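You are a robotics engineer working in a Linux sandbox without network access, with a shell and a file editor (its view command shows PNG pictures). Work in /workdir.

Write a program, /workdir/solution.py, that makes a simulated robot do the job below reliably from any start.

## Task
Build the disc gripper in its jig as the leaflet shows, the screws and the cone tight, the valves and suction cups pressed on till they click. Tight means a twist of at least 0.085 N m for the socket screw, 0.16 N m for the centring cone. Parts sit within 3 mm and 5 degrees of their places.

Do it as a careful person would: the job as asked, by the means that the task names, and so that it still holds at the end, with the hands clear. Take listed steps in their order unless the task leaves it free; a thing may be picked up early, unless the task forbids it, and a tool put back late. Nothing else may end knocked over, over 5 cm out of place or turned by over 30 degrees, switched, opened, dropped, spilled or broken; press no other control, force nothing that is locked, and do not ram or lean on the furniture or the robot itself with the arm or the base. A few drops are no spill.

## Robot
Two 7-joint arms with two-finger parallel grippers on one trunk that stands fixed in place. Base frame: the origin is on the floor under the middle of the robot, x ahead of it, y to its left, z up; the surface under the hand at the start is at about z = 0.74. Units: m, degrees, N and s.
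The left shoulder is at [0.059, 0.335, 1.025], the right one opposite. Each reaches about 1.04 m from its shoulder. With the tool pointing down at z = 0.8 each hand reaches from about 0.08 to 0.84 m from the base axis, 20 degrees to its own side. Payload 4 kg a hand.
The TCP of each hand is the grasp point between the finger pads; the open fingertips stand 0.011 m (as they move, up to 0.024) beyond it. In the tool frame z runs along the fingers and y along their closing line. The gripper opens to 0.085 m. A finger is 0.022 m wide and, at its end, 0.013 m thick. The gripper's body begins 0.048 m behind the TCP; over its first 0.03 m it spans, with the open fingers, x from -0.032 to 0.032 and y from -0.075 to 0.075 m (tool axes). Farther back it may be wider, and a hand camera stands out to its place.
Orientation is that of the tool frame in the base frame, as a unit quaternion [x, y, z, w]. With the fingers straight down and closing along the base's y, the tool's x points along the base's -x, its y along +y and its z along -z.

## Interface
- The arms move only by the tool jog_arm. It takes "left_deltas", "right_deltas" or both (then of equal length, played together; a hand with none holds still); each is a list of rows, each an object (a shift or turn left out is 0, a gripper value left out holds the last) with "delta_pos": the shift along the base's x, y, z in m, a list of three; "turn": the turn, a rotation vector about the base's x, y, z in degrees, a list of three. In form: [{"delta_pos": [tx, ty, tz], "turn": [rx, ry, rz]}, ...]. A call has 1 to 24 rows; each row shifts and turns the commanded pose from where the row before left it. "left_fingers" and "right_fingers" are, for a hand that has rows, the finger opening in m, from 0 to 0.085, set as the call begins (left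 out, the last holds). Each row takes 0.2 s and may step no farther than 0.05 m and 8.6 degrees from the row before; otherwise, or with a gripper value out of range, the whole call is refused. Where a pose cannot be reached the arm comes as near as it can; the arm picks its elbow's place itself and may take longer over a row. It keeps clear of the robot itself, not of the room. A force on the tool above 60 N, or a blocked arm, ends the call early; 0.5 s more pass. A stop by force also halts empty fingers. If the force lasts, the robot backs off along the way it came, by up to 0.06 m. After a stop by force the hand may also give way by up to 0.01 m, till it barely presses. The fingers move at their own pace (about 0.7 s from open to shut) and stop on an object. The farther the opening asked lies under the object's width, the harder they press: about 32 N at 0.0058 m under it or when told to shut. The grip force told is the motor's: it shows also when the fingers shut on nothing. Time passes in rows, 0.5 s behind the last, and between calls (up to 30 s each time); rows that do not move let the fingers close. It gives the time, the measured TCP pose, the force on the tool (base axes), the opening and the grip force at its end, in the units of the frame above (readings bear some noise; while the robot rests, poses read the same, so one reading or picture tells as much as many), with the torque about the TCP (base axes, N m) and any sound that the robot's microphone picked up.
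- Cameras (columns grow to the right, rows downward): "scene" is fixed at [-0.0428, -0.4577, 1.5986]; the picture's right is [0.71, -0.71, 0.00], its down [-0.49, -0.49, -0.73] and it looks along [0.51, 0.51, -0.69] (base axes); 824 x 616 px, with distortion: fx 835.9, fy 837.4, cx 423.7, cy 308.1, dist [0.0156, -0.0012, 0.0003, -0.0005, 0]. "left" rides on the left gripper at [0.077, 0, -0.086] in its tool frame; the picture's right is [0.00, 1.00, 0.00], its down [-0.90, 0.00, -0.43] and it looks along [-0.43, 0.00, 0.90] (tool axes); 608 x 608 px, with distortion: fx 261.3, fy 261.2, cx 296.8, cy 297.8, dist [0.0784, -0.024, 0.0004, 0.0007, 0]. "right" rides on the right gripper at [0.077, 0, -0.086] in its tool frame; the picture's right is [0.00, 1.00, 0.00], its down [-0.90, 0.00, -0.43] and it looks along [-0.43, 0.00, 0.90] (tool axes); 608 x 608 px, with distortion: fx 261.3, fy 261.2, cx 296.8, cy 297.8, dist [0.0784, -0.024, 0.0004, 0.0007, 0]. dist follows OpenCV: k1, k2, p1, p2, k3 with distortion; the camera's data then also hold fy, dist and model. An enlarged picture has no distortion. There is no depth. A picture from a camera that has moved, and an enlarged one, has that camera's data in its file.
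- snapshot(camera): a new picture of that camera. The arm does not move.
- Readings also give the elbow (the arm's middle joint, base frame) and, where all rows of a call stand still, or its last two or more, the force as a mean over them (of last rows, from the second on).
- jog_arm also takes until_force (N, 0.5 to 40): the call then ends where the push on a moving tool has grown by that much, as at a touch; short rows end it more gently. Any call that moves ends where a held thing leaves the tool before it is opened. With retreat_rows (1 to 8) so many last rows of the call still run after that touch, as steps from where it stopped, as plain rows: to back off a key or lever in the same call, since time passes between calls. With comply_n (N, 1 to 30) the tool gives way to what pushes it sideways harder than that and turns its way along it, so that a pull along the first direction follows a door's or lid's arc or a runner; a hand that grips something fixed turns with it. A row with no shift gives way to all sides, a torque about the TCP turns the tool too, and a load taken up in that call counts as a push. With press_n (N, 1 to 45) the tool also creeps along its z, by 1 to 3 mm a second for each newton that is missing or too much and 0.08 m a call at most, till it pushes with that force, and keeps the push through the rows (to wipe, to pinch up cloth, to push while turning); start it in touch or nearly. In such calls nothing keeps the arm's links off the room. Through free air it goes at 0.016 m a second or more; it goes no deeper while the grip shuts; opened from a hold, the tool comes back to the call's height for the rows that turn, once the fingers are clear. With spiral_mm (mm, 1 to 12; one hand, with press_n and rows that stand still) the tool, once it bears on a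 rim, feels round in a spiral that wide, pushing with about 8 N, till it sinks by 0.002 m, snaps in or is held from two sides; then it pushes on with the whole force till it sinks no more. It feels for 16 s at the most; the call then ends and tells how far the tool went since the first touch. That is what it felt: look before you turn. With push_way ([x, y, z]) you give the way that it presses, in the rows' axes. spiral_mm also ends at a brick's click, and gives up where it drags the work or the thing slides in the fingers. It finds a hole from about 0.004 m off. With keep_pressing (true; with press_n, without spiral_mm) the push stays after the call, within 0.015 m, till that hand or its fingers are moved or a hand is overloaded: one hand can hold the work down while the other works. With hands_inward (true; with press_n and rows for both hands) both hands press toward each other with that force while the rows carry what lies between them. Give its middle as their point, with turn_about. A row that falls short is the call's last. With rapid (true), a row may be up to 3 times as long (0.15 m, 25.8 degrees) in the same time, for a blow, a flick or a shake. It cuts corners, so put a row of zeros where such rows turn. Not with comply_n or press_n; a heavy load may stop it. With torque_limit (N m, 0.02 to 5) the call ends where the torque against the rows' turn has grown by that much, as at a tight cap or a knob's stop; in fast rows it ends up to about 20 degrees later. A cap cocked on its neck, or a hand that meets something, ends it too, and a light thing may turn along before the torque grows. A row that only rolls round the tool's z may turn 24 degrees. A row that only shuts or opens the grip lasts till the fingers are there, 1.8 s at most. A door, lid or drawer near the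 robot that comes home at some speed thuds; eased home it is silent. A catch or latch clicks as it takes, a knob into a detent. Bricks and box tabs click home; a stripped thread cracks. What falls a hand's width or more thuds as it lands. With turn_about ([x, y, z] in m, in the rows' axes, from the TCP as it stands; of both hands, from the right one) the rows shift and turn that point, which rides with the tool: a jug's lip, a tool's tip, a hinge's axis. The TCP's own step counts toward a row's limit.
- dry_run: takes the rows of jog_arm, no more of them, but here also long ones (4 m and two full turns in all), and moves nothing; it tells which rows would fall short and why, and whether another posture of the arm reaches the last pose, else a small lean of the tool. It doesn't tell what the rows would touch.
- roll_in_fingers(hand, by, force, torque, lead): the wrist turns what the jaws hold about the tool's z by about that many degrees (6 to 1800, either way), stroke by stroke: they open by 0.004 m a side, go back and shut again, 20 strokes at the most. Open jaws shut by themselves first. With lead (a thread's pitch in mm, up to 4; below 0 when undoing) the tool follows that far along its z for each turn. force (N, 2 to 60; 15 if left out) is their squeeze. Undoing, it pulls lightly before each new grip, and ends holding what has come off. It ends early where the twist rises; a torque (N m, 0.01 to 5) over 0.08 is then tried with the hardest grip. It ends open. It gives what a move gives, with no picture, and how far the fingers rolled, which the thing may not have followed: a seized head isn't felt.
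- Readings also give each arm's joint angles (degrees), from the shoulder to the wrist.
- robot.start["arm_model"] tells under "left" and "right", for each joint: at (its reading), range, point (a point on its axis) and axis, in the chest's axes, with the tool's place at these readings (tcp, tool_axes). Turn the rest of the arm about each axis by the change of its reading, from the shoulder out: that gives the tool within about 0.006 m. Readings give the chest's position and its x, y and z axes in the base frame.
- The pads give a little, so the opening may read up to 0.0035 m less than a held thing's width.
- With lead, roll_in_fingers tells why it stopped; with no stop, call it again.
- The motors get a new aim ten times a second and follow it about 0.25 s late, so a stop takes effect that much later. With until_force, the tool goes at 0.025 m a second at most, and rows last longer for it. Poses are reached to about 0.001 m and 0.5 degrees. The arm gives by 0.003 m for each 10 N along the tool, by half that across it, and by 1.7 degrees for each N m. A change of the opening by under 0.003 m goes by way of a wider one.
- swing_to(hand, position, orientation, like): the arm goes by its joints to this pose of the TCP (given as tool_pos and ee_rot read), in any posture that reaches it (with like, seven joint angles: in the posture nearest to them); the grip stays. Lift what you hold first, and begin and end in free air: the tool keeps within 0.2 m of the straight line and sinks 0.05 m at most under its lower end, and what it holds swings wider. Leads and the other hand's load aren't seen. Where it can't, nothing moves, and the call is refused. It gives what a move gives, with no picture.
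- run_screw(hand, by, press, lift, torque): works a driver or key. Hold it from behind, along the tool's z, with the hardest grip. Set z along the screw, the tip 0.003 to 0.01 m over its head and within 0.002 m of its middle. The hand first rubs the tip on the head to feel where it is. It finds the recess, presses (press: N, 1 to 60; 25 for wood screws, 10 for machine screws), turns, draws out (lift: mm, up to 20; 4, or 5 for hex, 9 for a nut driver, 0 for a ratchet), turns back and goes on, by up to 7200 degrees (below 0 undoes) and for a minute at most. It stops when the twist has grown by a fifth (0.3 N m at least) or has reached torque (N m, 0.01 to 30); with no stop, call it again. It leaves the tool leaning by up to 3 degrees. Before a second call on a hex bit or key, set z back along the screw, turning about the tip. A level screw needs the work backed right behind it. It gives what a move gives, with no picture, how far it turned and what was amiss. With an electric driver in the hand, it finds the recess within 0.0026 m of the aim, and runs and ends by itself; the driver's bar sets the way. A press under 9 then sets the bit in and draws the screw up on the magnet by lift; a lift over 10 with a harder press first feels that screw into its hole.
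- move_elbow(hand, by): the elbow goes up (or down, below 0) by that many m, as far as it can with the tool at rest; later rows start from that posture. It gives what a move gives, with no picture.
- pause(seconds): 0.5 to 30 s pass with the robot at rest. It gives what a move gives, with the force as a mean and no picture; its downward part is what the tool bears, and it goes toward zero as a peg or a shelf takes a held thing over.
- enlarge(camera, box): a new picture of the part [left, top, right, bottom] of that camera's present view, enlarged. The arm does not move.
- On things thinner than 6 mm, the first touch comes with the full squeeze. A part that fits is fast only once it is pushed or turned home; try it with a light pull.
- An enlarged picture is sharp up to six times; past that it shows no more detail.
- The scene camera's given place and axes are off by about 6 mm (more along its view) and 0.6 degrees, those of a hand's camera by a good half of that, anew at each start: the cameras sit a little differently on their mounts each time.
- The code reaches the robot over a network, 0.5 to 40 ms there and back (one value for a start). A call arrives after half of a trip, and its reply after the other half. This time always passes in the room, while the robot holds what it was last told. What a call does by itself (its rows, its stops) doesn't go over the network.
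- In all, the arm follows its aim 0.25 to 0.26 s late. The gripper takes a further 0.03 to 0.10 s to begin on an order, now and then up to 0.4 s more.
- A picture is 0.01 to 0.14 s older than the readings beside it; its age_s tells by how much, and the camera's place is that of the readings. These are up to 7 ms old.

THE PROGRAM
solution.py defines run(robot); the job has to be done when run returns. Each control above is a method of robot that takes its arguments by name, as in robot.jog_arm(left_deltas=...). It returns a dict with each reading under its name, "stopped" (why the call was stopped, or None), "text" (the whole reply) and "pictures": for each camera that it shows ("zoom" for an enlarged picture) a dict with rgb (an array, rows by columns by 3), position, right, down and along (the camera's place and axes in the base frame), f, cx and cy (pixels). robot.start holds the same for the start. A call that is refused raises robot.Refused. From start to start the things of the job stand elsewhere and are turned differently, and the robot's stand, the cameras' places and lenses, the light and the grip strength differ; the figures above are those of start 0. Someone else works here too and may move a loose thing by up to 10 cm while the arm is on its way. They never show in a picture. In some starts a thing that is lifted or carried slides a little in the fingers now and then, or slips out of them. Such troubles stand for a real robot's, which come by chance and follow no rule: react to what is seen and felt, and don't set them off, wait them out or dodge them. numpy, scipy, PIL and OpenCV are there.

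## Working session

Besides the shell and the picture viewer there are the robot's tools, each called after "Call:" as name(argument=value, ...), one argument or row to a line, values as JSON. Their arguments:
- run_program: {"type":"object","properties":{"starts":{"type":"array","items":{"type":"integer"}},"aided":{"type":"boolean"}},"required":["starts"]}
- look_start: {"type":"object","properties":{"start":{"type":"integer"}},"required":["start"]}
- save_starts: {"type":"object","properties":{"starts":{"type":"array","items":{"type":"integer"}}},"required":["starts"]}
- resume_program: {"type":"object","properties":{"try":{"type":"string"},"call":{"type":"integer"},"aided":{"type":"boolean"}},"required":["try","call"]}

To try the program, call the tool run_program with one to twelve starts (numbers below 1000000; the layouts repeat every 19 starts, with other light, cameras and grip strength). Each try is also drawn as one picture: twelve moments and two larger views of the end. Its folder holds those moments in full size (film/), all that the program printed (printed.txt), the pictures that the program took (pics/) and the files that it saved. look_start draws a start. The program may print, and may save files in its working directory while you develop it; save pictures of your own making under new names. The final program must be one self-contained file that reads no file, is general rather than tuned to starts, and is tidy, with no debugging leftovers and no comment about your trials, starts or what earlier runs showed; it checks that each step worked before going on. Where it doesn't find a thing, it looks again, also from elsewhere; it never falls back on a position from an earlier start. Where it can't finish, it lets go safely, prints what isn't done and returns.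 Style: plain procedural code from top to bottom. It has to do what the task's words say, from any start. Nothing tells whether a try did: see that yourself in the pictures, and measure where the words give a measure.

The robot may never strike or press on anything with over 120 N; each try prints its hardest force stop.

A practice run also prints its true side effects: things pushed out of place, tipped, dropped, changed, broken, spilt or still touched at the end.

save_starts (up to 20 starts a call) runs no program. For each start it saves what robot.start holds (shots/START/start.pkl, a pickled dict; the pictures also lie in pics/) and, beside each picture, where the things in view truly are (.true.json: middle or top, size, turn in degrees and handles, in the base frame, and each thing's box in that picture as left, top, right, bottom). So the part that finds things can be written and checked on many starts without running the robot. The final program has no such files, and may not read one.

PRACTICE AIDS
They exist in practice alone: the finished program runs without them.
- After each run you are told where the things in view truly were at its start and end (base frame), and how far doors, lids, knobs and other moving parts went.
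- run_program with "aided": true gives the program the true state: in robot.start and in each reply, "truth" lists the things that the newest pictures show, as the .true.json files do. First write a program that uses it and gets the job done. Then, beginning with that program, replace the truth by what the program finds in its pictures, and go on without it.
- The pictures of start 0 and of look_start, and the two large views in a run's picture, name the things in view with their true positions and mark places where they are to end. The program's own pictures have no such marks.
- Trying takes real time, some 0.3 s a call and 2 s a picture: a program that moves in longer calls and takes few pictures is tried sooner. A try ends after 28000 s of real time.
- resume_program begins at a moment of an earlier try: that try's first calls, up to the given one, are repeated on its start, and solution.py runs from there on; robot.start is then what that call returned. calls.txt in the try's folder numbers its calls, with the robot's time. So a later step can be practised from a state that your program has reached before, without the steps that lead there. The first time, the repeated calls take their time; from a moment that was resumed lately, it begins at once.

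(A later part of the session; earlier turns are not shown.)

```bash
cd /workdir && ls && wc -l p_*.py && cat p_job.py
```

```text
ba.py
bak5
bak6
bak7
build.py
cov.py
d_log.py
d_truth.py
devlib.py
dr.py
dv.py
e0.py
e1.py
e2.py
e3.py
e4.py
ed.py
ee.py
gs.py
jj.py
kl.py
lib.py
lint.py
mk.sh
ml.py
mont.py
old_job.py
p_arm.py
p_draw.py
p_fit.py
p_head.py
p_job.py
p_parts.py
p_plan.py
p_scan.py
pics
ra.py
rep.py
runs
shots
solution.py
st.py
start0
sv.py
t1.py
t10.py
t2.py
t3.py
t4.py
t5.py
t6.py
t7.py
t8.py
t9.py
tr.sh
tv.py
vt.py
x_drift.py
x_drop.py
x_key.py
x_lean.py
x_slide.py
x_state.py
x_survey.py
  221 p_arm.py
   75 p_draw.py
  223 p_fit.py
   85 p_head.py
  687 p_job.py
   72 p_parts.py
  164 p_plan.py
  416 p_scan.py
 1943 total


# ---------------------------------------------------------------- choosing a grip

def open_width(width, margin=0.013):
    return min(width + margin, 0.083)


def strain(hand, *poses):
    """How far the arm is stretched or folded beyond what it does with ease."""
    return sum(max(0, stretch(hand, pose) - 0.67, 0.42 - stretch(hand, pose)) for pose in poses)


def grasps(kind, pose, lean):
    """Tool poses in which a hand may hold a part for setting it in, leaning about its closing line."""
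    pinch = [0, 0, kind.hold - 0.014 + (0.0015 if lean else 0)]
    first, step = {"plate": (0, 90), "key": (90, 180)}.get(kind.name, (0, 15))
    return [pose @ tool_pose(pinch, yaw) @ pose_of(turn=rotation([0, lean, 0])) @ pose_of([0, 0, -0.014])
            for yaw in range(first, 360, step)]


def choices(job, part, poses, width, points):
    """The hands and grasps that reach the part, see it on the way there, and have room among the points.

    After a mishap their worth varies a little, so that the next attempt differs.
    """
    for grasp in poses:
        hover = backed_off(grasp)
        hands = [hand for hand in job.hands if within_reach(hand, grasp, hover)]
        if not hands or not in_sight(points, hover, middle_of(part)):
            continue
        room = clearance(points, grasp, open_width(width))
        if room > LEAST_ROOM and lean_of(grasp) < 175:
            way = [backed_off(grasp, HOVER / 2)] + [shifted(hover, UP * rise) for rise in (0, 0.03, 0.06)]
            room = min(room, *(clearance(points, pose, open_width(width)) for pose in way))
        for hand in hands if room > LEAST_ROOM else ():
            worth = (min(room, 0.003) + 0.2 * min(room, 0.012) - 0.03 * strain(hand, grasp)
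                     + 0.0004 * job.mishaps * job.dice.random())
            yield SimpleNamespace(part=part, hand=hand, grasp=grasp, width=width, room=room, worth=worth)


def viewpoint(kind, release):
    """Where the hand stops on its way to the release, to see both its part and the seat."""
    height = max(kind.gap, 0.055) if kind.back else kind.gap
    return shifted(release, UP * height - unit(release[:3, 0] * [1, 1, 0]) * kind.back)


def releases(hand, kind, grip, target, points, step):
    """The tool poses in which the hand can set its part on the target, with the room that each leaves; best first."""
    options = []
    points = apart_from(points, kind, target)
    for yaw in range(0, 360, step):
        pose = target @ upright([0, 0, 0], yaw) @ inverse(grip)
        if within_reach(hand, pose, viewpoint(kind, pose)):
            room = clearance(points, pose, open_width(kind.width, 0.008))
            options.append((min(room, 0.004) + 0.1 * min(room, 0.015) - 0.01 * strain(hand, pose)
                            - 3e-6 * abs(abs(wrist_roll(hand, pose)) - 100), room, pose))
    return [option[1:] for option in sorted(options, key=lambda option: -option[0])]


def best_release(hand, kind, grip, target, points):
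    return (releases(hand, kind, grip, target, points, kind.repeat or 15) or [(-np.inf, None)])[0]


def plan(job, parts, targets, leans):
    """The choice that leaves the most room for taking a part and for setting it on a target, with the least lean."""
    options = []
    ends = obstacles(job, *parts)
    for lean in leans:
        for part in (part for part in parts if is_standing(part) or part.kind.name == "plate"):
            kind, known = part.kind, {}
            for choice in choices(job, part, grasps(kind, part.pose, lean), kind.width, surroundings(job, part)):
                hand = choice.hand
                if kind.repeat or hand.side not in known:
                    known[hand.side] = [best_release(hand, kind, inverse(choice.grasp) @ part.pose, target, ends)
                                        for target in targets]
                room, release = max(known[hand.side], key=lambda option: option[0])
                if release is not None:
                    choice.room = min(choice.room, room)
                    choice.worth += (min(room, 0.003) + 0.1 * min(room, 0.012) - 0.03 * strain(hand, release)
                                     - 1e-4 * abs(lean)
                                     - 3e-6 * abs(tool_yaw(hand, release) - tool_yaw(hand, choice.grasp)))
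                    options.append(choice)
        if any(option.room > 0.002 for option in options):
            break
    return max(options, key=lambda option: option.worth, default=None)


def ways_to_rest(kind, grip):
    """The poses, over the origin, in which a leaning hand can set down a part that it holds so; most upright first."""
    leans = np.arange(-37, 54)
    turns = DOWN @ rotation(np.outer(leans, [0, 1, 0])) @ grip[:3, :3]
    tilts = np.degrees(np.arccos(np.clip(turns[:, 2, 2], -1, 1)))
    nearest = [(rest, np.argmin(np.abs(tilts - rest) + 0.1 * np.abs(leans))) for rest in kind.rests]
    ways = [turns[index] if rest else np.eye(3) for rest, index in nearest if abs(tilts[index] - rest) < 4.5]
    return [resting(kind, np.zeros(3), turn) for turn in ways + [DOWN @ grip[:3, :3]]]


def holds_of(part, turn):
    """Tool poses with this turn whose pads lie well on the part's band, and touch no floor here or when setting down.

    Gives for each the pose, the part's width, how deep the band lies in the pads, and the tilt that it can be left in.
    """
    kind = part.kind
    band = transform(part.pose, np.outer(np.linspace(*kind.band, 9), UP))
    across = (transform(part.pose, kind.points) - band[4]) @ turn[:, 1]
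    width, tip = np.ptp(across), fingertip(np.ptp(across))
    offsets = np.array(list(product(range(-12, 13), [-(across.min() + across.max()) / 2 / MM], range(25)))) * MM
    x, _, z = np.moveaxis(offsets[:, None] + (band - band[4]) @ turn, -1, 0)
    depths = np.clip(np.minimum(0.011 - np.abs(x), tip - z), 0, 0.003).mean(1)
    places = band[4] - offsets @ turn.T
    corners = places[:, None] + np.array([(-0.011, 0, tip), (0.011, 0, tip)]) @ turn.T
    rest = ways_to_rest(kind, pose_of(turn=turn.T) @ part.pose)[0]
    heights = np.minimum(corners[..., 2] - part.level, transform(rest @ inverse(part.pose), corners)[..., 2])
    depths[heights.min(1) < 0.0008] = -1
    best = {np.argmax(depths - 0.1 * np.abs(offsets[:, 0] - aside) - 0.02 * np.abs(offsets[:, 2] - tip + 0.01))
            for aside in (0, -0.007, 0.007)}
    return [(pose_of(places[index], turn), width, depths[index] - 0.1 * abs(offsets[index, 0]), lean_of(rest))
            for index in best if depths[index] > 0.001]


def best_hold(job, part):
    """The choice by which a part in any pose can be taken away and left most nearly upright."""
    kind, tilt, options = part.kind, lean_of(part.pose), []
    if kind.name == "plate":
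        return None
    overhang = kind.points[kind.points[:, 2] < kind.band[0] - 0.045]
    points = np.vstack([surroundings(job, part), transform(part.pose, overhang)])
    heading = np.degrees(np.arctan2(part.pose[1, 2], part.pose[0, 2]))
    step = 15 if abs(tilt - 90) > 80 else 90 if abs(tilt - 90) < 5 and kind.radius < 0.015 else 180
    if kind.name == "key":
        heading, step = yaw_of(part.pose), 180
    for yaw, lean in product(heading + np.arange(0, 360, step), STEEP_LEANS):
        for grasp, width, depth, left in holds_of(part, rotation([0, 0, yaw]) @ DOWN @ rotation([0, lean, 0])):
            for choice in choices(job, part, [grasp], width, points):
                stuck = kind.name == "key" and left < 2 and way_home(job, choice.hand, part, inverse(grasp) @ part.pose) is None
                choice.left = 90 if stuck else left
                choice.worth += depth - 1e-4 * choice.left - 2e-5 * abs(lean)
                options.append(choice)
    return max(options, key=lambda option: option.worth, default=None)


def key_home(job):
    return named(job, "rack")[0].pose @ KEY_HOME


def way_home(job, hand, key, grip):
    """The tool pose in which a hand that has the key by the ends of its handle stands it in its tube, if there is one."""
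    options = releases(hand, key.kind, grip, key_home(job), obstacles(job, key), 15)
    return options[0][1] if options and options[0][0] > 0.003 else None


def finished_work(job):
    """Points on the plate, the cone and the cups as they will stand over the jig."""
    plate = named(job, "jig")[0].pose @ upright(UP * 0.063)
    placed = [("plate", (0, 0, 0)), ("cone", (0, 0, 8))] + [("cup", (*at, 30)) for at in POSTS]
    return np.vstack([transform(plate, KINDS[name].points + np.multiply(at, MM)) for name, at in placed])


def free_spots(job, part):
    """Places on the bench that are well clear of other things; first those that both hands reach with ease."""
    free = job.ground.copy()
    cells = np.round((np.vstack([obstacles(job, part), finished_work(job)]) - BENCH[0, 0])[:, :2] / CELL).astype(int)
    free[tuple(np.clip(cells, 0, np.array(free.shape) - 1).T)] = False
    room = ndimage.distance_transform_edt(free) * CELL
    far = np.max([np.linalg.norm(BENCH[..., :2] - hand.shoulder[:2], axis=-1) for hand in job.hands], 0)
    worth = np.minimum(room, part.kind.radius + 0.07) - 0.3 * np.maximum(far - 0.62, 0) - 0.01 * far
    worth[room < part.kind.radius + 0.025] = -np.inf
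    spots = []
    while len(spots) < 30 and worth.max() > -np.inf:
        spots.append(upright(BENCH[np.unravel_index(worth.argmax(), worth.shape)]))
        worth[np.linalg.norm(BENCH - spots[-1][:3, 3], axis=-1) < 0.07] = -np.inf
    return spots


# ---------------------------------------------------------------- picking up and setting in

def reach_down(job, hand, part, grasp):
    """Brings the open fingers round the part. Close over a floor, they feel for it to get their height right."""
    gap = pad_height(grasp, hand.opening) - part.level
    move(job, hand, backed_off(grasp), rest=0)
    if move(job, hand, shifted(grasp, UP * max(0.004 - gap, 0)), until_force=6, rest=0):
        raise lost(job, part, "is in the way of the fingers")
    if gap < 0.013 and (is_standing(part) or part.kind.name != "plate"):
        if move(job, hand, shifted(grasp, -UP * (gap + 0.004)), step=0.001, until_force=3):
            move(job, hand, shifted(hand.pose, UP * gap), rest=0)
        else:
            move(job, hand, grasp, rest=0)


def pick(job, choice):
    """Lifts the chosen part. A doubtful one is only looked at, as the choice may then be another."""
    hand, part, grasp = choice.hand, choice.part, choice.grasp
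    travel(job, hand, backed_off(grasp), open_width(choice.width))
    if part.doubtful:
        look_over(job, hand, part)
        part.doubtful = False
        return
    grip = inverse(grasp) @ part.pose
    if not measure(job, hand, part):
        raise lost(job, part, "is not where it was")
    reach_down(job, hand, part, levelled(part.pose) @ inverse(grip))
    if abs(set_fingers(job, hand, 0) - choice.width) > 0.004:
        set_fingers(job, hand, open_width(choice.width))
        raise lost(job, part, "is not between the fingers")
    hand.part, hand.grip, hand.width, part.racked = part, grip, choice.width, False
    lifted = shifted(hand.pose, UP * 0.004)
    move(job, hand, lifted, backed_off(lifted, HOVER - 0.004), step=0.012)


def line_up(job, hand, support, seats):
    """Brings the held part over one of the seats (poses in the support's frame), by what the camera shows of both.

    Gives that seat and the tool pose in which the part sits in it.
    """
    kind, points = hand.part.kind, obstacles(job)
    if kind.name == "key":
        see_handle(job, hand)
    options = [(*best_release(hand, kind, hand.grip, support.pose @ seat, points), seat) for seat in seats]
    _, release, seat = max(options, key=lambda option: option[0])
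    if release is None:
        raise Trouble(f"the {kind.name} cannot reach its place in this grip")
    seated = inverse(support.pose) @ release @ hand.grip
    travel(job, hand, viewpoint(kind, release))
    if not (see_key(job, hand) if kind.name == "key" else measure_grip(job, hand)):
        raise Trouble(f"the {kind.name} has shifted in the fingers")
    if not measure(job, hand, support):
        raise Trouble(f"the {support.kind.name} is not seen")
    release = support.pose @ seated @ inverse(hand.grip)
    move(job, hand, at_height(release, hand.pose[2, 3]), shifted(release, UP * kind.gap), step=0.015)
    if support.kind.name == "plate" and measure(job, hand, support, strict=True):
        release = support.pose @ seated @ inverse(hand.grip)
        move(job, hand, shifted(release, UP * kind.gap), rest=0)
    return seat, release


def lower(job, hand, release):
    """Lowers the held part into its seat, feeling round for the opening if it bears on the rim."""
    kind = hand.part.kind
    move(job, hand, shifted(release, -UP * 0.004), step=0.002, until_force=4 if kind.radius < 0.02 else 8)
    if hand.pose[2, 3] - release[2, 3] > kind.entry or kind.name == "screw":
        move(job, hand, rest=3, press_n=8, spiral_mm=4, push_way=[0, 0, -1])
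    if hand.pose[2, 3] - release[2, 3] > kind.entry:
        raise Trouble(f"the {kind.name} does not go in")


def let_go(job, hand, pose):
    """Leaves the held part in the pose and draws the hand back."""
    part, hand.part = hand.part, None
    part.pose = pose
    set_fingers(job, hand, max(hand.opening, open_width(hand.width, 0.008)))
    move(job, hand, backed_off(hand.pose), step=0.015)
    return part


def check_seated(job, hand, part, support):
    """Makes sure that a part that was let go stands where it was put, if need be by a look from elsewhere."""
    place, slack = part.pose, {"key": 0.009, "screw": 0.003}.get(part.kind.name, 0.004)
    for attempt in range(3):
        if attempt:
            yaw = tool_yaw(hand, hand.pose) - np.sign(wrist_roll(hand, hand.pose)) * 50
            travel(job, hand, drawn_in(hand, tool_pose(hand.pose[:3, 3] + UP * 0.015, yaw), np.inf))
            seat = inverse(support.pose) @ place
            measure(job, hand, support)
            part.pose = place = support.pose @ seat
        if measure(job, hand, part) and (np.abs(difference(part.pose, place)[:3]) < [slack, slack, 0.003]).all():
            return
        part.pose = place
    if part.mounted:
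        raise GiveUp(f"the {part.kind.name} is fast but not in its place")
    raise lost(job, part, "does not stand where it was put")
< truncated lines 347-422 >
...nd)


def stands_badly(job, part):
    """Whether the part has fallen over, lies on the work, or stands where the finished work would shut it in."""
    if part.level > TABLE or not is_standing(part):
        return True
    kind, work = part.kind, finished_work(job)
    if kind.name in ("block", "plate") or np.linalg.norm(work - part.pose[:3, 3], axis=1).min() > 0.12:
        return False
    poses = [grasp for lean in LEANS for grasp in grasps(kind, part.pose, lean)]
    points = np.vstack([surroundings(job, part), work])
    return not any(choice.room > 0.002 for choice in choices(job, part, poses, kind.width, points))


def tidy_up(job):
    for _ in range(20):
        part = next((thing for thing in job.things if is_loose(thing) and stands_badly(job, thing)), None)
        if part is None:
            return
        shift_part(job, part)
    raise GiveUp("a part cannot be stood up")


def fetch(job, name, targets, leans=LEANS):
    """Gives a hand that holds a part of this kind in a grip that suits one of the targets.

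    A part that no hand can take straight there is first put down where both reach it.
    """
    for _ in range(10):
        for hand in job.hands:
            if hand.part:
                return hand
        parts = [thing for thing in named(job, name) if not thing.mounted]
        choice = plan(job, parts, targets, leans)
        if choice:
            pick(job, choice)
        else:
            shift_part(job, parts[0])
    raise GiveUp(f"no hand can bring the {name} to its place")


# ---------------------------------------------------------------- the key

def tip_of(hand):
    return transform(hand.pose, hand.grip[:3, 3])


def hold_tip_at(hand, tip):
    """Notes where the key's tip is in the tool frame. The key swivels about the middle of its handle."""
    axis = unit(np.array([0, 0, tip[2] - KEY_LENGTH]) - tip)
    hand.grip = pose_of(tip, rotation(np.degrees(np.cross(hand.grip[:3, 2], axis))) @ hand.grip[:3, :3])


def see_tip(hand, view, reach):
    """Corrects the place of the key's tip in the hand, across the fingers. Tells whether it was seen."""
    first = search(view, KEY_TIP, [hand.pose @ pose_of(hand.grip[:3, 3])], reach)
    seen, share = refine_from_round(view, KEY_TIP, first, 0.0013, [0.001, 0.001, 1e-5, 0.3, 0.3, 0.3])
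    if share >= 0.6:
        hold_tip_at(hand, transform(inverse(hand.pose), seen[:3, 3]))
    return share >= 0.6


def see_key(job, hand):
    return see_handle(job, hand) | see_tip(hand, view_of(job, hand, tip_of(hand), 0.02), 0.008)


def key_at(hand, tip, yaw):
    """The tool pose that has the key upright with its tip at the point; at full stretch it leans toward the shoulder."""
    turn = rotation([0, 0, yaw]) @ DOWN @ rotation(np.degrees(np.cross(hand.grip[:3, 2], -UP)))
    inward = unit(np.cross(UP, hand.shoulder - tip))
    for lean in np.arange(0, 8, 0.25):
        pose = pose_of(tip, rotation(inward * lean) @ turn) @ pose_of(-hand.grip[:3, 3])
        if stretch(hand, shifted(pose, UP * 0.01)) < ARM_LENGTH:
            break
    return pose


def yaw_for(hand, point, roll):
    """The tool's yaw that has the wrist at this roll over the point."""
    return roll + bearing(hand, point) + 160 * hand.sign


def gauge_key(job, hand, plate, screw):
    """Sets the key's tip lightly on a bare place of the plate beside the screw, to learn where it is in the hand.

    Tells whether the key sits well enough to work with.
    """
    see_handle(job, hand)
    if hand.grip[2, 3] > 0.115 or abs(hand.grip[0, 3]) > 0.012:
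        return False
    outward = unit(transform(inverse(plate.pose), screw.pose[:3, 3]) * [1, 1, 0])
    place = rotation([0, 0, 45]) @ outward * 0.029 + UP * 0.008
    yaw = yaw_for(hand, plate.pose[:3, 3], 120)
    travel(job, hand, key_at(hand, transform(plate.pose, place) + UP * 0.035, yaw))
    if not measure(job, hand, plate):
        raise Trouble("the plate is not seen")
    if not see_tip(hand, view_of(job, hand, tip_of(hand), 0.025), 0.015):
        return False
    move(job, hand, key_at(hand, transform(plate.pose, place) + UP * 0.02, yaw), step=0.006, rest=0)
    if not move(job, hand, key_at(hand, transform(plate.pose, place) - UP * 0.012, yaw), step=0.002, until_force=4):
        raise Trouble("the key's tip touches nothing")
    measure(job, hand, plate)
    sight = tip_of(hand) - transform(hand.pose, hand.mount[:3, 3])
    tip = tip_of(hand) + sight * (transform(plate.pose, place)[2] - tip_of(hand)[2]) / sight[2]
    hold_tip_at(hand, transform(inverse(hand.pose), tip))
    move(job, hand, key_at(hand, tip + UP * 0.02, yaw), step=0.01, rest=0)
    return True


def head_of(screw):
    return transform(screw.pose, [0, 0, 0.0219])


def recess_yaw(view, head):
    """The direction of a corner of the recess, from how far its dark reaches out along the rim that faces the camera."""
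    sight = head - view["pose"][:3, 3]
    angles = np.arctan2(sight[1], sight[0]) + np.radians(np.arange(-90, 90, 2))
    rays = np.stack([np.cos(angles), np.sin(angles), 0 * angles], 1)
    pixels = project(view, head + MM * (rays[:, None] * np.linspace(2.4, 3.1, 8)[:, None] - 0.5 * UP)).astype(np.float32)
    dark = -np.log(cv2.remap(view["rgb"], pixels[..., 0], pixels[..., 1], cv2.INTER_LINEAR).mean(2) + 8).mean(1)
    dark -= ndimage.uniform_filter1d(dark, 30)
    return np.degrees(np.angle((dark * np.hanning(len(dark)) * np.exp(6j * angles)).sum())) / 6


def see_head(view, screw):
    """Corrects the screw's place and turn from a picture of its head."""
    pose = search(view, SCREW_HEAD, [screw.pose], 0.004)
    pose, _ = refine_from_round(view, SCREW_HEAD, pose, 0.0007, [0.001, 0.001, 1e-5, 0.01, 0.01, 0.01])
    pose = upright(pose[:3, 3], recess_yaw(view, transform(pose, [0, 0, 0.0219])))
    pose, share = refine_from_round(view, SCREW_HEAD + HEXAGON, pose, 0.0003, [0.001, 0.001, 1e-5, 0.01, 0.01, 1])
    if share < 0.4:
        raise Trouble("the screw's head is not seen")
    screw.pose = upright(pose[:3, 3], recess_yaw(view, transform(pose, [0, 0, 0.0219])))


def aim_key(job, hand, screw):
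    """Looks at key and recess. Gives the tool's yaw in which they are alike, with the wrist wound back."""
    first = yaw_for(hand, head_of(screw), 130)
    for _ in range(3):
        yaw = first + wrap(yaw_of(screw.pose) + 30 - first, 60)
        move(job, hand, key_at(hand, head_of(screw) + UP * 0.004, yaw) @ pose_of([-0.008, 0, 0]), step=0.01, rest=2)
        touches = job.reply[hand.side + "_force"][2] > 3
        view, before = view_of(job, hand, head_of(screw), 0.02), tip_of(hand)
        if touches or not see_tip(hand, view, 0.006) or np.linalg.norm(tip_of(hand) - before) > 0.0015:
            raise Trouble("the key has shifted in the fingers")
        see_head(view, screw)
        twist = wrap(yaw_of(screw.pose) + 30 - yaw, 60)
        if abs(twist) < 12:
            break
    return yaw + twist


def engage(job, hand, screw):
    """Puts the key's tip into the screw's recess. How hard it then bears tells whether it went in."""
    for _ in range(5):
        yaw = aim_key(job, hand, screw)
        move(job, hand, key_at(hand, head_of(screw) + UP * 0.003, yaw), step=0.004)
        move(job, hand, shifted(hand.pose, -UP * (0.003 + RECESS + 2 * GIVE)), step=0.0015, rest=4)
        push = job.reply[hand.side + "_force"][2]
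        if push < 6:
            screw.pose = shifted(screw.pose, UP * (push - 2) * GIVE / 2)
            return
        rise = max(0, (push - 2) * GIVE - RECESS)
        screw.pose = shifted(screw.pose, UP * rise)
        move(job, hand, shifted(hand.pose, UP * (0.009 + rise)), step=0.003, rest=0)
    raise Trouble("the key finds no recess")


def turn_key(job, hand, angle, **options):
    """Turns the key about its shaft and follows the thread. Tells whether the twist has stopped it."""
    tip, axis = tip_of(hand), (hand.pose @ hand.grip)[:3, 2]
    poses = [pose_of(tip + axis * LEAD * turn / 360, rotation(axis * turn)) @ pose_of(-tip) @ hand.pose
             for turn in np.linspace(0, angle, int(abs(angle) / 7.5) + 2)[1:]]
    return move(job, hand, *poses, **options)


def pull_up(job, hand):
    """Turns the key on by small steps. Tells whether the screw has come tight."""
    for _ in range(14):
        if wrist_roll(hand, hand.pose) > -165:
            turn_key(job, hand, -2.5, rest=3)
            if job.reply[hand.side + "_wrist_torque"][2] >= SCREW_TORQUE:
                return True
    return False


# ---------------------------------------------------------------- the steps of the leaflet

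def set_in(job, name, support, seats, fasten=None, leans=LEANS):
    """Sets one part of this kind into one of the seats, which is then taken off the list."""
    job.seats = [Thing(KINDS[name], support.pose @ seat, support.pose[2, 3] + max(seat[2, 3], 0.008)) for seat in seats]
    hand = fetch(job, name, [thing.pose for thing in job.seats], leans)
    seat, release = line_up(job, hand, support, seats)
    job.clicked = False
    lower(job, hand, release)
    if fasten:
        fasten(job, hand)
    part = let_go(job, hand, release @ hand.grip)
    part.mounted = bool(fasten)
    if fasten is not press_home:
        check_seated(job, hand, part, support)
    part.mounted, job.seats = True, []
    seats[:] = [other for other in seats if other is not seat]


def press_home(job, hand):
    """Presses the held part down, harder and harder, till it clicks."""
    for force in (12, 20, 30, 40):
        if not job.clicked:
            move(job, hand, rest=8, press_n=force, push_way=[0, 0, -1])
    if not job.clicked:
        raise Trouble(f"the {hand.part.kind.name} does not click home")


def spin_tight(job, hand):
    """Screws the held cone down with the fingers."""
    for _ in range(6):
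        reply = command(job, hand, "roll_in_fingers", hand=hand.side, by=1800, force=15, torque=CONE_TORQUE, lead=1.0)
        if "torque" in (reply["stopped"] or ""):
            return
    let_go(job, hand, hand.pose @ hand.grip)
    raise GiveUp("the cone does not come tight")


def tighten(job, plate, screw):
    """Drives the screw down with the key, stroke by stroke, till it is tight."""
    hand = fetch(job, "key", [key_home(job)], (0,))
    if not gauge_key(job, hand, plate, screw):
        put_down(job, hand)
        raise Trouble("the key needs a fresh grip")
    for _ in range(14):
        engage(job, hand, screw)
        start = wrist_roll(hand, hand.pose)
        tight = turn_key(job, hand, -150 - start, torque_limit=0.1) and pull_up(job, hand)
        turned = wrist_roll(hand, hand.pose) - start
        screw.pose = screw.pose @ upright(UP * LEAD * turned / 360, turned)
        screw.pose = at_height(screw.pose, max(screw.pose[2, 3], plate.pose[2, 3] - 0.0085))
        turn_key(job, hand, 4, rest=0)
        move(job, hand, shifted(hand.pose, UP * 0.01), step=0.003, rest=0)
        if tight:
            if screw.pose[2, 3] > plate.pose[2, 3] - 0.005:
                raise GiveUp("a screw has seized before its head is down")
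            return
    raise Trouble("the screw does not come tight")


def return_key(job):
    """Has the key end in its tube, with its handle turned as it was found."""
    empty_hands(job)
    if abs(wrap(yaw_of(named(job, "key")[0].pose) - yaw_of(key_home(job)), 180)) > 15:
        put_down(job, fetch(job, "key", [key_home(job)], (0,)))


def lift_clear(job):
    for hand in job.hands:
        if hand.pose[2, 3] < 0.95:
            move(job, hand, backed_off(hand.pose, 0.02), drawn_in(hand, backed_off(hand.pose), np.inf), step=0.012)


def recover(job):
    """Gets the hands clear and, unless the work with the key just goes on, has every loose part found and standing."""
    lift_clear(job)
    if missing(job) or not any(hand.part in named(job, "key") and hand.width < 0.02 for hand in job.hands):
        empty_hands(job)
        look_again(job)
        tidy_up(job)


def insist(job, step, *arguments):
    """Runs a step. After a mishap it recovers and runs the step again."""
    for job.mishaps in range(12):
        try:
            if job.mishaps:
                recover(job)
            return step(job, *arguments)
        except Trouble as trouble:
            print(f"Trying again, as {trouble}.")
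    raise GiveUp("a step keeps failing")


def fill(job, name, support, places, height, fasten=None, leans=LEANS):
    seats = [upright(np.r_[place, height] * MM) for place in places]
    while seats:
        insist(job, set_in, name, named(job, support)[0], seats, fasten, leans)


def get_ready(job):
    for hand in job.hands:
        move(job, hand, parked(hand), fingers=0.03)
        calibrate(job, hand)
    survey(job)


def mount_screws(job):
    block, plate = named(job, "block")[0], named(job, "plate")[0]
    threads = transform(inverse(plate.pose) @ block.pose, [(-0.019, 0, 0), (0.019, 0, 0)])[:, :2] / MM
    fill(job, "screw", "plate", [min(spokes(19), key=lambda at: np.linalg.norm(at - thread)) for thread in threads], -1.7)
    for screw in named(job, "screw"):
        insist(job, tighten, plate, screw)
    insist(job, return_key)


def stand_down(job):
    """Puts down whatever a hand still holds, and parks both hands."""
    for hand in job.hands:
        for _ in range(3):
            try:
                lift_clear(job)
                if hand.part:
                    put_down(job, hand)
                travel(job, hand, parked(hand))
                break
            except Trouble as trouble:
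                print(f"While clearing the hands, {trouble}.")


STEPS = [
    ("find the parts", lambda job: insist(job, get_ready)),
    ("make room round the jig", lambda job: insist(job, tidy_up)),
    ("set the block into the jig", lambda job: insist(job, set_in, "block", named(job, "jig")[0], [upright(UP * 0.025, 90)])),
    ("set the plate on the block", lambda job: fill(job, "plate", "block", [(0, 0)], 38)),
    ("screw the plate down and put the key back", mount_screws),
    ("screw the cone on", lambda job: fill(job, "cone", "plate", [(0, 0)], 8, spin_tight, (0,))),
    ("press the valves on", lambda job: fill(job, "valve", "plate", NIPPLES, 8, press_home)),
    ("set the springs on the posts", lambda job: fill(job, "spring", "plate", POSTS, 8)),
    ("press the cups on", lambda job: fill(job, "cup", "plate", POSTS, 30, press_home))]


def run(robot):
    job = SimpleNamespace(robot=robot, reply=robot.start, things=[], seats=[], wall=np.zeros((0, 3)),
                          clicked=False, mishaps=0, dice=np.random.default_rng(0),
                          ground=np.zeros(BENCH.shape[:2], bool), last_seen=np.array([0.55, 0, TABLE]),
                          hands=[new_hand(robot.start, side) for side in ("left", "right")])
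    for done, (_, step) in enumerate(STEPS):
        try:
            step(job)
        except GiveUp as reason:
            print(f"Stopped, as {reason}. Still to do: " + "; ".join(what for what, _ in STEPS[done:]) + ".")
            break
    stand_down(job)
```

```bash
cd /workdir && sed -n 278,365p p_job.py; cat p_plan.py; cat cov.py
```

```text
        aim = shifted(release, np.r_[offset, 0])
        move(job, hand, shifted(aim, UP * 0.042), step=0.005)
        move(job, hand, aim, step=0.002, until_force=3)
        if hand.pose[2, 3] - aim[2, 3] < hand.part.kind.entry:
            return aim
        move(job, hand, shifted(aim, UP * 0.042), step=0.005, rest=0)
    raise Trouble("the key finds no way into its tube")


def put_key_back(job, hand):
    """Stands the held key in its tube. Tells whether the hand's grip allows that."""
    rack = named(job, "rack")[0]
    if hand.width == hand.part.kind.width:
        _, release = line_up(job, hand, rack, [KEY_HOME])
        lower(job, hand, release)
    else:
        aim = way_home(job, hand, hand.part, hand.grip)
        if aim is None:
            return False
        release = feel_for_tube(job, hand, aim)
    key = let_go(job, hand, levelled(release @ hand.grip, 10))
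    key.racked, key.level = True, TABLE + RACK_TOP
    check_seated(job, hand, key, rack)
    return True


def release_on_bench(job, hand):
    """A tool pose that leaves the held part on a free spot: upright, or else so that the next grip can right it."""
    kind, fallback = hand.part.kind, None
    spots, points = free_spots(job, hand.part), obstacles(job)
    for rest in ways_to_rest(kind, hand.grip):
        stands = lean_of(rest) < 2
        options = [] if stands and kind.name == "key" else (
            release for spot in spots
            for room, release in releases(hand, kind, hand.grip @ inverse(rest), spot, points, 15)[::3] if room > 0.003)
        for _, release in zip(range(16), options):
            sequel = None if stands else best_hold(job, Thing(kind, release @ hand.grip))
            if stands or sequel and sequel.left < lean_of(rest) - 30:
                return release
            fallback = release if fallback is None else fallback
    if fallback is None:
        raise Trouble(f"there is no place to put the {kind.name} down")
    return fallback


def put_down(job, hand):
    """Leaves the key in its tube, or the held thing on a free spot, where it is then to be looked for."""
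    if hand.part.kind.name == "key" and put_key_back(job, hand):
        return
    release = release_on_bench(job, hand)
    travel(job, hand, shifted(release, UP * 0.025))
    move(job, hand, shifted(release, -UP * 0.006), step=0.002, until_force=4)
    forget(job, let_go(job, hand, release @ hand.grip))


def shift_part(job, part):
    """Makes one move toward having the part stand on a free spot. If it is hemmed in, a neighbour goes first."""
    for thing in [part] + neighbours(job, part, 0.05):
        choice = plan(job, [thing], free_spots(job, thing)[:3], LEANS) or best_hold(job, thing)
        if choice:
            pick(job, choice)
            empty_hands(job)
            return look_again(job)
    raise GiveUp(f"no hand can get at a {part.kind.name}")


def empty_hands(job):
    for hand in job.hands:
        if hand.part:
            put_down(job, hand)


def stands_badly(job, part):
    """Whether the part has fallen over, lies on the work, or stands where the finished work would shut it in."""
    if part.level > TABLE or not is_standing(part):
        return True
    kind, work = part.kind, finished_work(job)
    if kind.name in ("block", "plate") or np.linalg.norm(work - part.pose[:3, 3], axis=1).min() > 0.12:
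        return False
    poses = [grasp for lean in LEANS for grasp in grasps(kind, part.pose, lean)]
    points = np.vstack([surroundings(job, part), work])
    return not any(choice.room > 0.002 for choice in choices(job, part, poses, kind.width, points))


def tidy_up(job):
    for _ in range(20):
        part = next((thing for thing in job.things if is_loose(thing) and stands_badly(job, thing)), None)
        if part is None:


# ---------------------------------------------------------------- keeping clear of things

def fingertip(opening):
    """How far the fingertips stand beyond the TCP."""
    return (24 - 13 * (min(opening, 0.085) / 0.085) ** 2.8) * MM


def hand_boxes(opening):
    """The hand as boxes that reach up without end: x from, x to, half the width, lowest z (tool frame)."""
    half = opening / MM / 2
    return MM * np.array([(-11, 11, half + 13, fingertip(opening) / MM), (-11, 11, half + 17, 0),
                          (-20, 20, half + 33, -16), (-20, 20, 77, -34), (-32, 32, 77, -46), (-57, 101, 22, -76),
                          (-38, 38, 77, -76), (-57, 84, 48, -135)])


def hand_shapes(opening):
    """The hand as a drawing, for what it hides from its camera."""
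    half = opening / MM / 2
    sides = [(22, half, half + 7, -16, fingertip(opening) / MM), (22, half + 7, half + 18, -40, fingertip(opening) / MM - 7),
             (36, half + 8, half + 36, -45, -14), (40, 0.5 * half + 2, 77, -100, -32)]
    return [prism(oblong(40, 80), -100, -46)] + [
        prism(oblong(size, outer - inner, (0, side * (inner + outer) / 2)), bottom, top)
        for size, inner, outer, bottom, top in sides for side in (-1, 1)]


def pad_height(pose, opening):
    """The height of the pads' lowest corner."""
    return transform(pose, [(x, 0, fingertip(opening)) for x in (-0.011, 0.011)])[:, 2].min()


def obstacles(job, *left_out):
    left_out = [*left_out, *(hand.part for hand in job.hands)]
    return np.vstack([job.wall] + [transform(thing.pose, thing.kind.points) for thing in job.things if thing not in left_out])


def apart_from(points, kind, pose):
    """The points, less those of the pin or the hole that a part in this pose sits on."""
    return points[np.linalg.norm(points[:, :2] - pose[:2, 3], axis=1) > min(kind.radius, 0.03) + 0.001]


def surroundings(job, part):
    """What a hand must keep clear of when it takes the part."""
    points = obstacles(job, part)
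    points = points[points[:, 2] > part.level + 0.002]
    return apart_from(points, part.kind, part.pose) if part.level > TABLE else points


def clearance(points, pose, opening, part=None, grip=None):
    """The least distance from the hand, and the part in it, to the points."""
    local = transform(inverse(pose), points[np.abs(points[:, :2] - pose[:2, 3]).max(1) < 0.25])
    boxes = hand_boxes(opening)
    if part is not None:
        x, y, z = transform(grip, part.kind.points).T
        boxes = np.vstack([boxes, (x.min(), x.max(), np.abs(y).max(), z.max())])
    x, y, z = local.T[:, :, None]
    gaps = np.stack([np.maximum(boxes[:, 0] - x, x - boxes[:, 1]), np.abs(y) - boxes[:, 2], z - boxes[:, 3]])
    return (np.linalg.norm(np.maximum(gaps, 0), axis=0) + np.minimum(gaps.max(0), 0)).min(initial=0.05)


def in_sight(points, pose, point):
    """Whether the camera of a hand in this pose has a free view of the point."""
    line = transform(pose, CAMERA_MOUNT[:3, 3]) - point
    along = (points - point) @ unit(line)
    aside = np.linalg.norm(points - point - along[:, None] * unit(line), axis=1)
    return not np.any((along > 0.03) & (along < np.linalg.norm(line)) & (aside < 0.013))


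def within_reach(hand, *poses):
    """Whether the arm's joints allow the poses, clear of the trunk and of the other arm."""
    def allowed(pose):
        wrist = wrist_of(pose)
        return ((0.27 if lean_of(pose) > 150 else 0.33) < stretch(hand, pose) < ARM_LENGTH
                and lean_of(pose) > 121 and pose[2, 0] > -0.66
                and abs(wrist_roll(hand, pose)) < 152 and wrist_bend(hand, pose) < 106
                and wrist[0] > 0.2 and np.hypot(wrist[0] - 0.2, wrist[1] + 0.4 * hand.sign) > 0.25
                and all((np.abs(difference(pose, other)) > [0.03] * 3 + [20] * 3).any() for other in hand.missed))

    return all(allowed(pose) for pose in poses)


def backed_off(pose, distance=HOVER):
    """The pose drawn back from its work: straight up, or along the fingers if they lean far."""
    return shifted(pose, distance * (UP if lean_of(pose) > 150 else -pose[:3, 2]))


def drawn_in(hand, pose, x_limit):
    """The pose, brought toward the shoulder till it is within reach and no farther ahead than x_limit."""
    inward = unit((hand.shoulder - pose[:3, 3]) * [1, 1, 0]) * 0.005
    for _ in range(60):
        if stretch(hand, pose) > ARM_LENGTH or pose[0, 3] > x_limit:
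            pose = shifted(pose, inward)
    return pose


def route(job, hand, target, opening):
    """Corners of a low path to the target that passes over all that stands on the bench."""
    points = obstacles(job)
    carried = transform(hand.grip, hand.part.kind.points) if hand.part else np.zeros((1, 3))
    lowest = TABLE + 0.06 + max(fingertip(0), *(-(carried @ pose[2, :3]).min() for pose in (hand.pose, target)))
    best = (-np.inf, None)
    for height in lowest + np.arange(0, 0.2, 0.012):
        for x_limit in (np.inf, job.wall[:, 0].min(initial=9) - 0.13):
            ends = [at_height(pose, max(height, pose[2, 3])) for pose in (hand.pose, target)]
            corners = [drawn_in(hand, ends[0], np.inf), drawn_in(hand, ends[0], x_limit),
                       drawn_in(hand, ends[1], x_limit), drawn_in(hand, ends[1], np.inf)]
            room = np.inf
            for start, end in zip(corners, corners[1:]):
                count = int(np.linalg.norm(end[:3, 3] - start[:3, 3]) / 0.02
                            + abs(tool_yaw(hand, end) - tool_yaw(hand, start)) / 12) + 2
                for pose in poses_between(hand, start, end, np.linspace(0, 1, count)):
                    room = min(room, clearance(points, pose, opening, hand.part, hand.grip))
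            if room > best[0] + 0.002:
                best = (room, corners + [target])
            if best[0] > 0.012:
                return best[1]
    return best[1]


def has_strayed(job, hand):
    """Whether shoulder or wrist have gone through their straight poses, and so work near the ends of their travel."""
    joints = job.reply[hand.side + "_joint angles"]
    return joints[1] < -15 or abs(joints[2]) > 80 or joints[5] < 0 and lean_of(hand.pose) > 150


def restore_posture(job, hand):
    """Brings the arm back to its usual posture, in free air."""
    high = at_height(hand.pose, max(hand.pose[2, 3], 1.02))
    move(job, hand, drawn_in(hand, at_height(hand.pose, max(hand.pose[2, 3], 0.92)), np.inf), drawn_in(hand, high, 0.45))
    usual = [-5, 20, -30, 95, 10, 70, 120] if hand.side == "left" else [-30, 25, -55, 95, 22, 72, 150]
    for x, y, z, yaw in ((0.45, 0.3, 1.05, 30), (0.5, 0.1, 1.1, 160), (0.45, 0.5, 1.15, 100)):
        pose = tool_pose([x, y * hand.sign, z], yaw * hand.sign)
        try:
            return command(job, hand, "swing_to", hand=hand.side, position=pose[:3, 3].tolist(),
                           orientation=Rotation.from_matrix(pose[:3, :3]).as_quat().tolist(), like=usual)
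        except Refusal:
            move(job, hand, pose)


def travel(job, hand, target, fingers=None):
    """Takes the hand to the target, after the other hand has made room."""
    for other in job.hands:
        if other is not hand and np.linalg.norm(other.pose[:3, 3] - parked(other)[:3, 3]) > 0.02 \
                and np.abs(parked(hand) - target).max() > 1e-6:
            travel(job, other, parked(other))
    for attempt in range(2):
        if attempt or hand.part is None and has_strayed(job, hand):
            restore_posture(job, hand)
        opening = hand.opening if fingers is None else max(hand.opening, fingers)
        corners = route(job, hand, target, opening)
        if fingers is not None and clearance(obstacles(job), hand.pose, opening) < 0.005:
            move(job, hand, corners[0], rest=0)
        move(job, hand, *corners, fingers=fingers, step=0.025 if hand.part else 0.04)
        miss = difference(hand.pose, target)
        awkward = not attempt and hand.part is None and target[2, 3] < 0.97 and has_strayed(job, hand)
        if np.linalg.norm(miss[:3]) < 0.006 and np.linalg.norm(miss[3:]) < 1.5 and not awkward:
            return
    hand.missed.append(target)
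    raise Trouble(f"the {hand.side} arm does not reach {target[:3, 3].round(3)}")


def parked(hand):
    return tool_pose([0.4, 0.53 * hand.sign, 0.98], 75 * hand.sign)
# coverage of holds for parts that lie near the jig
exec(open('lib.py').read())
import multiprocessing as mp
L=logs('032_start4'); base=job_at(L,39); base.things=[t for t in base.things if t.mounted]
for h in base.hands: h.pose=parked(h)
jig=named(base,'jig')[0]; solid=obstacles(base); solid=solid[solid[:,2]<TABLE+.03]
from scipy.spatial import cKDTree
tree=cKDTree(solid[:,:2])
def case(s):
    rng=np.random.default_rng(s); name,tilt=[('screw',83),('spring',0),('spring',90),('valve',90),('cup',180),('cup',90),('valve',0),('cone',126)][s%8]; k=KINDS[name]
    while 1:
        xy=rng.uniform(-.095,.095,2); p=resting(k,jig.pose[:3,3]*[1,1,0]+np.r_[xy,TABLE],rotation([0,0,rng.uniform(0,360)])@rotation([0,tilt,0])); pts=transform(p,k.points); q=np.abs(pts[:,:2]-jig.pose[:2,3])
        if not ((q[:,0]<.04)&(q[:,1]<.05)|(q[:,0]<.0125)&(q[:,1]<.074)).any() and tree.query(pts[:,:2])[0].min()<.02: break
    t=Thing(k,p); base.things.append(t); t0=time.time(); c=best_hold(base,t); base.things.remove(t)
    return name,tilt,(xy*1e3).round(),round(float(tree.query(pts[:,:2])[0].min()*1e3)),c and (round(float(np.degrees(np.arcsin(c.grasp[2,0])))),round(c.room*1e3,1)),round(time.time()-t0,1)
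R=mp.Pool(2).map(case,range(96))
for i in range(8): print(R[i][:2],sum(r[4] is not None for r in R[i::8]),'/',len(R[i::8]),'t',max(r[5] for r in R[i::8]),[(*r[2].astype(int).tolist(),r[3]) for r in R[i::8] if r[4] is None][:6])
```

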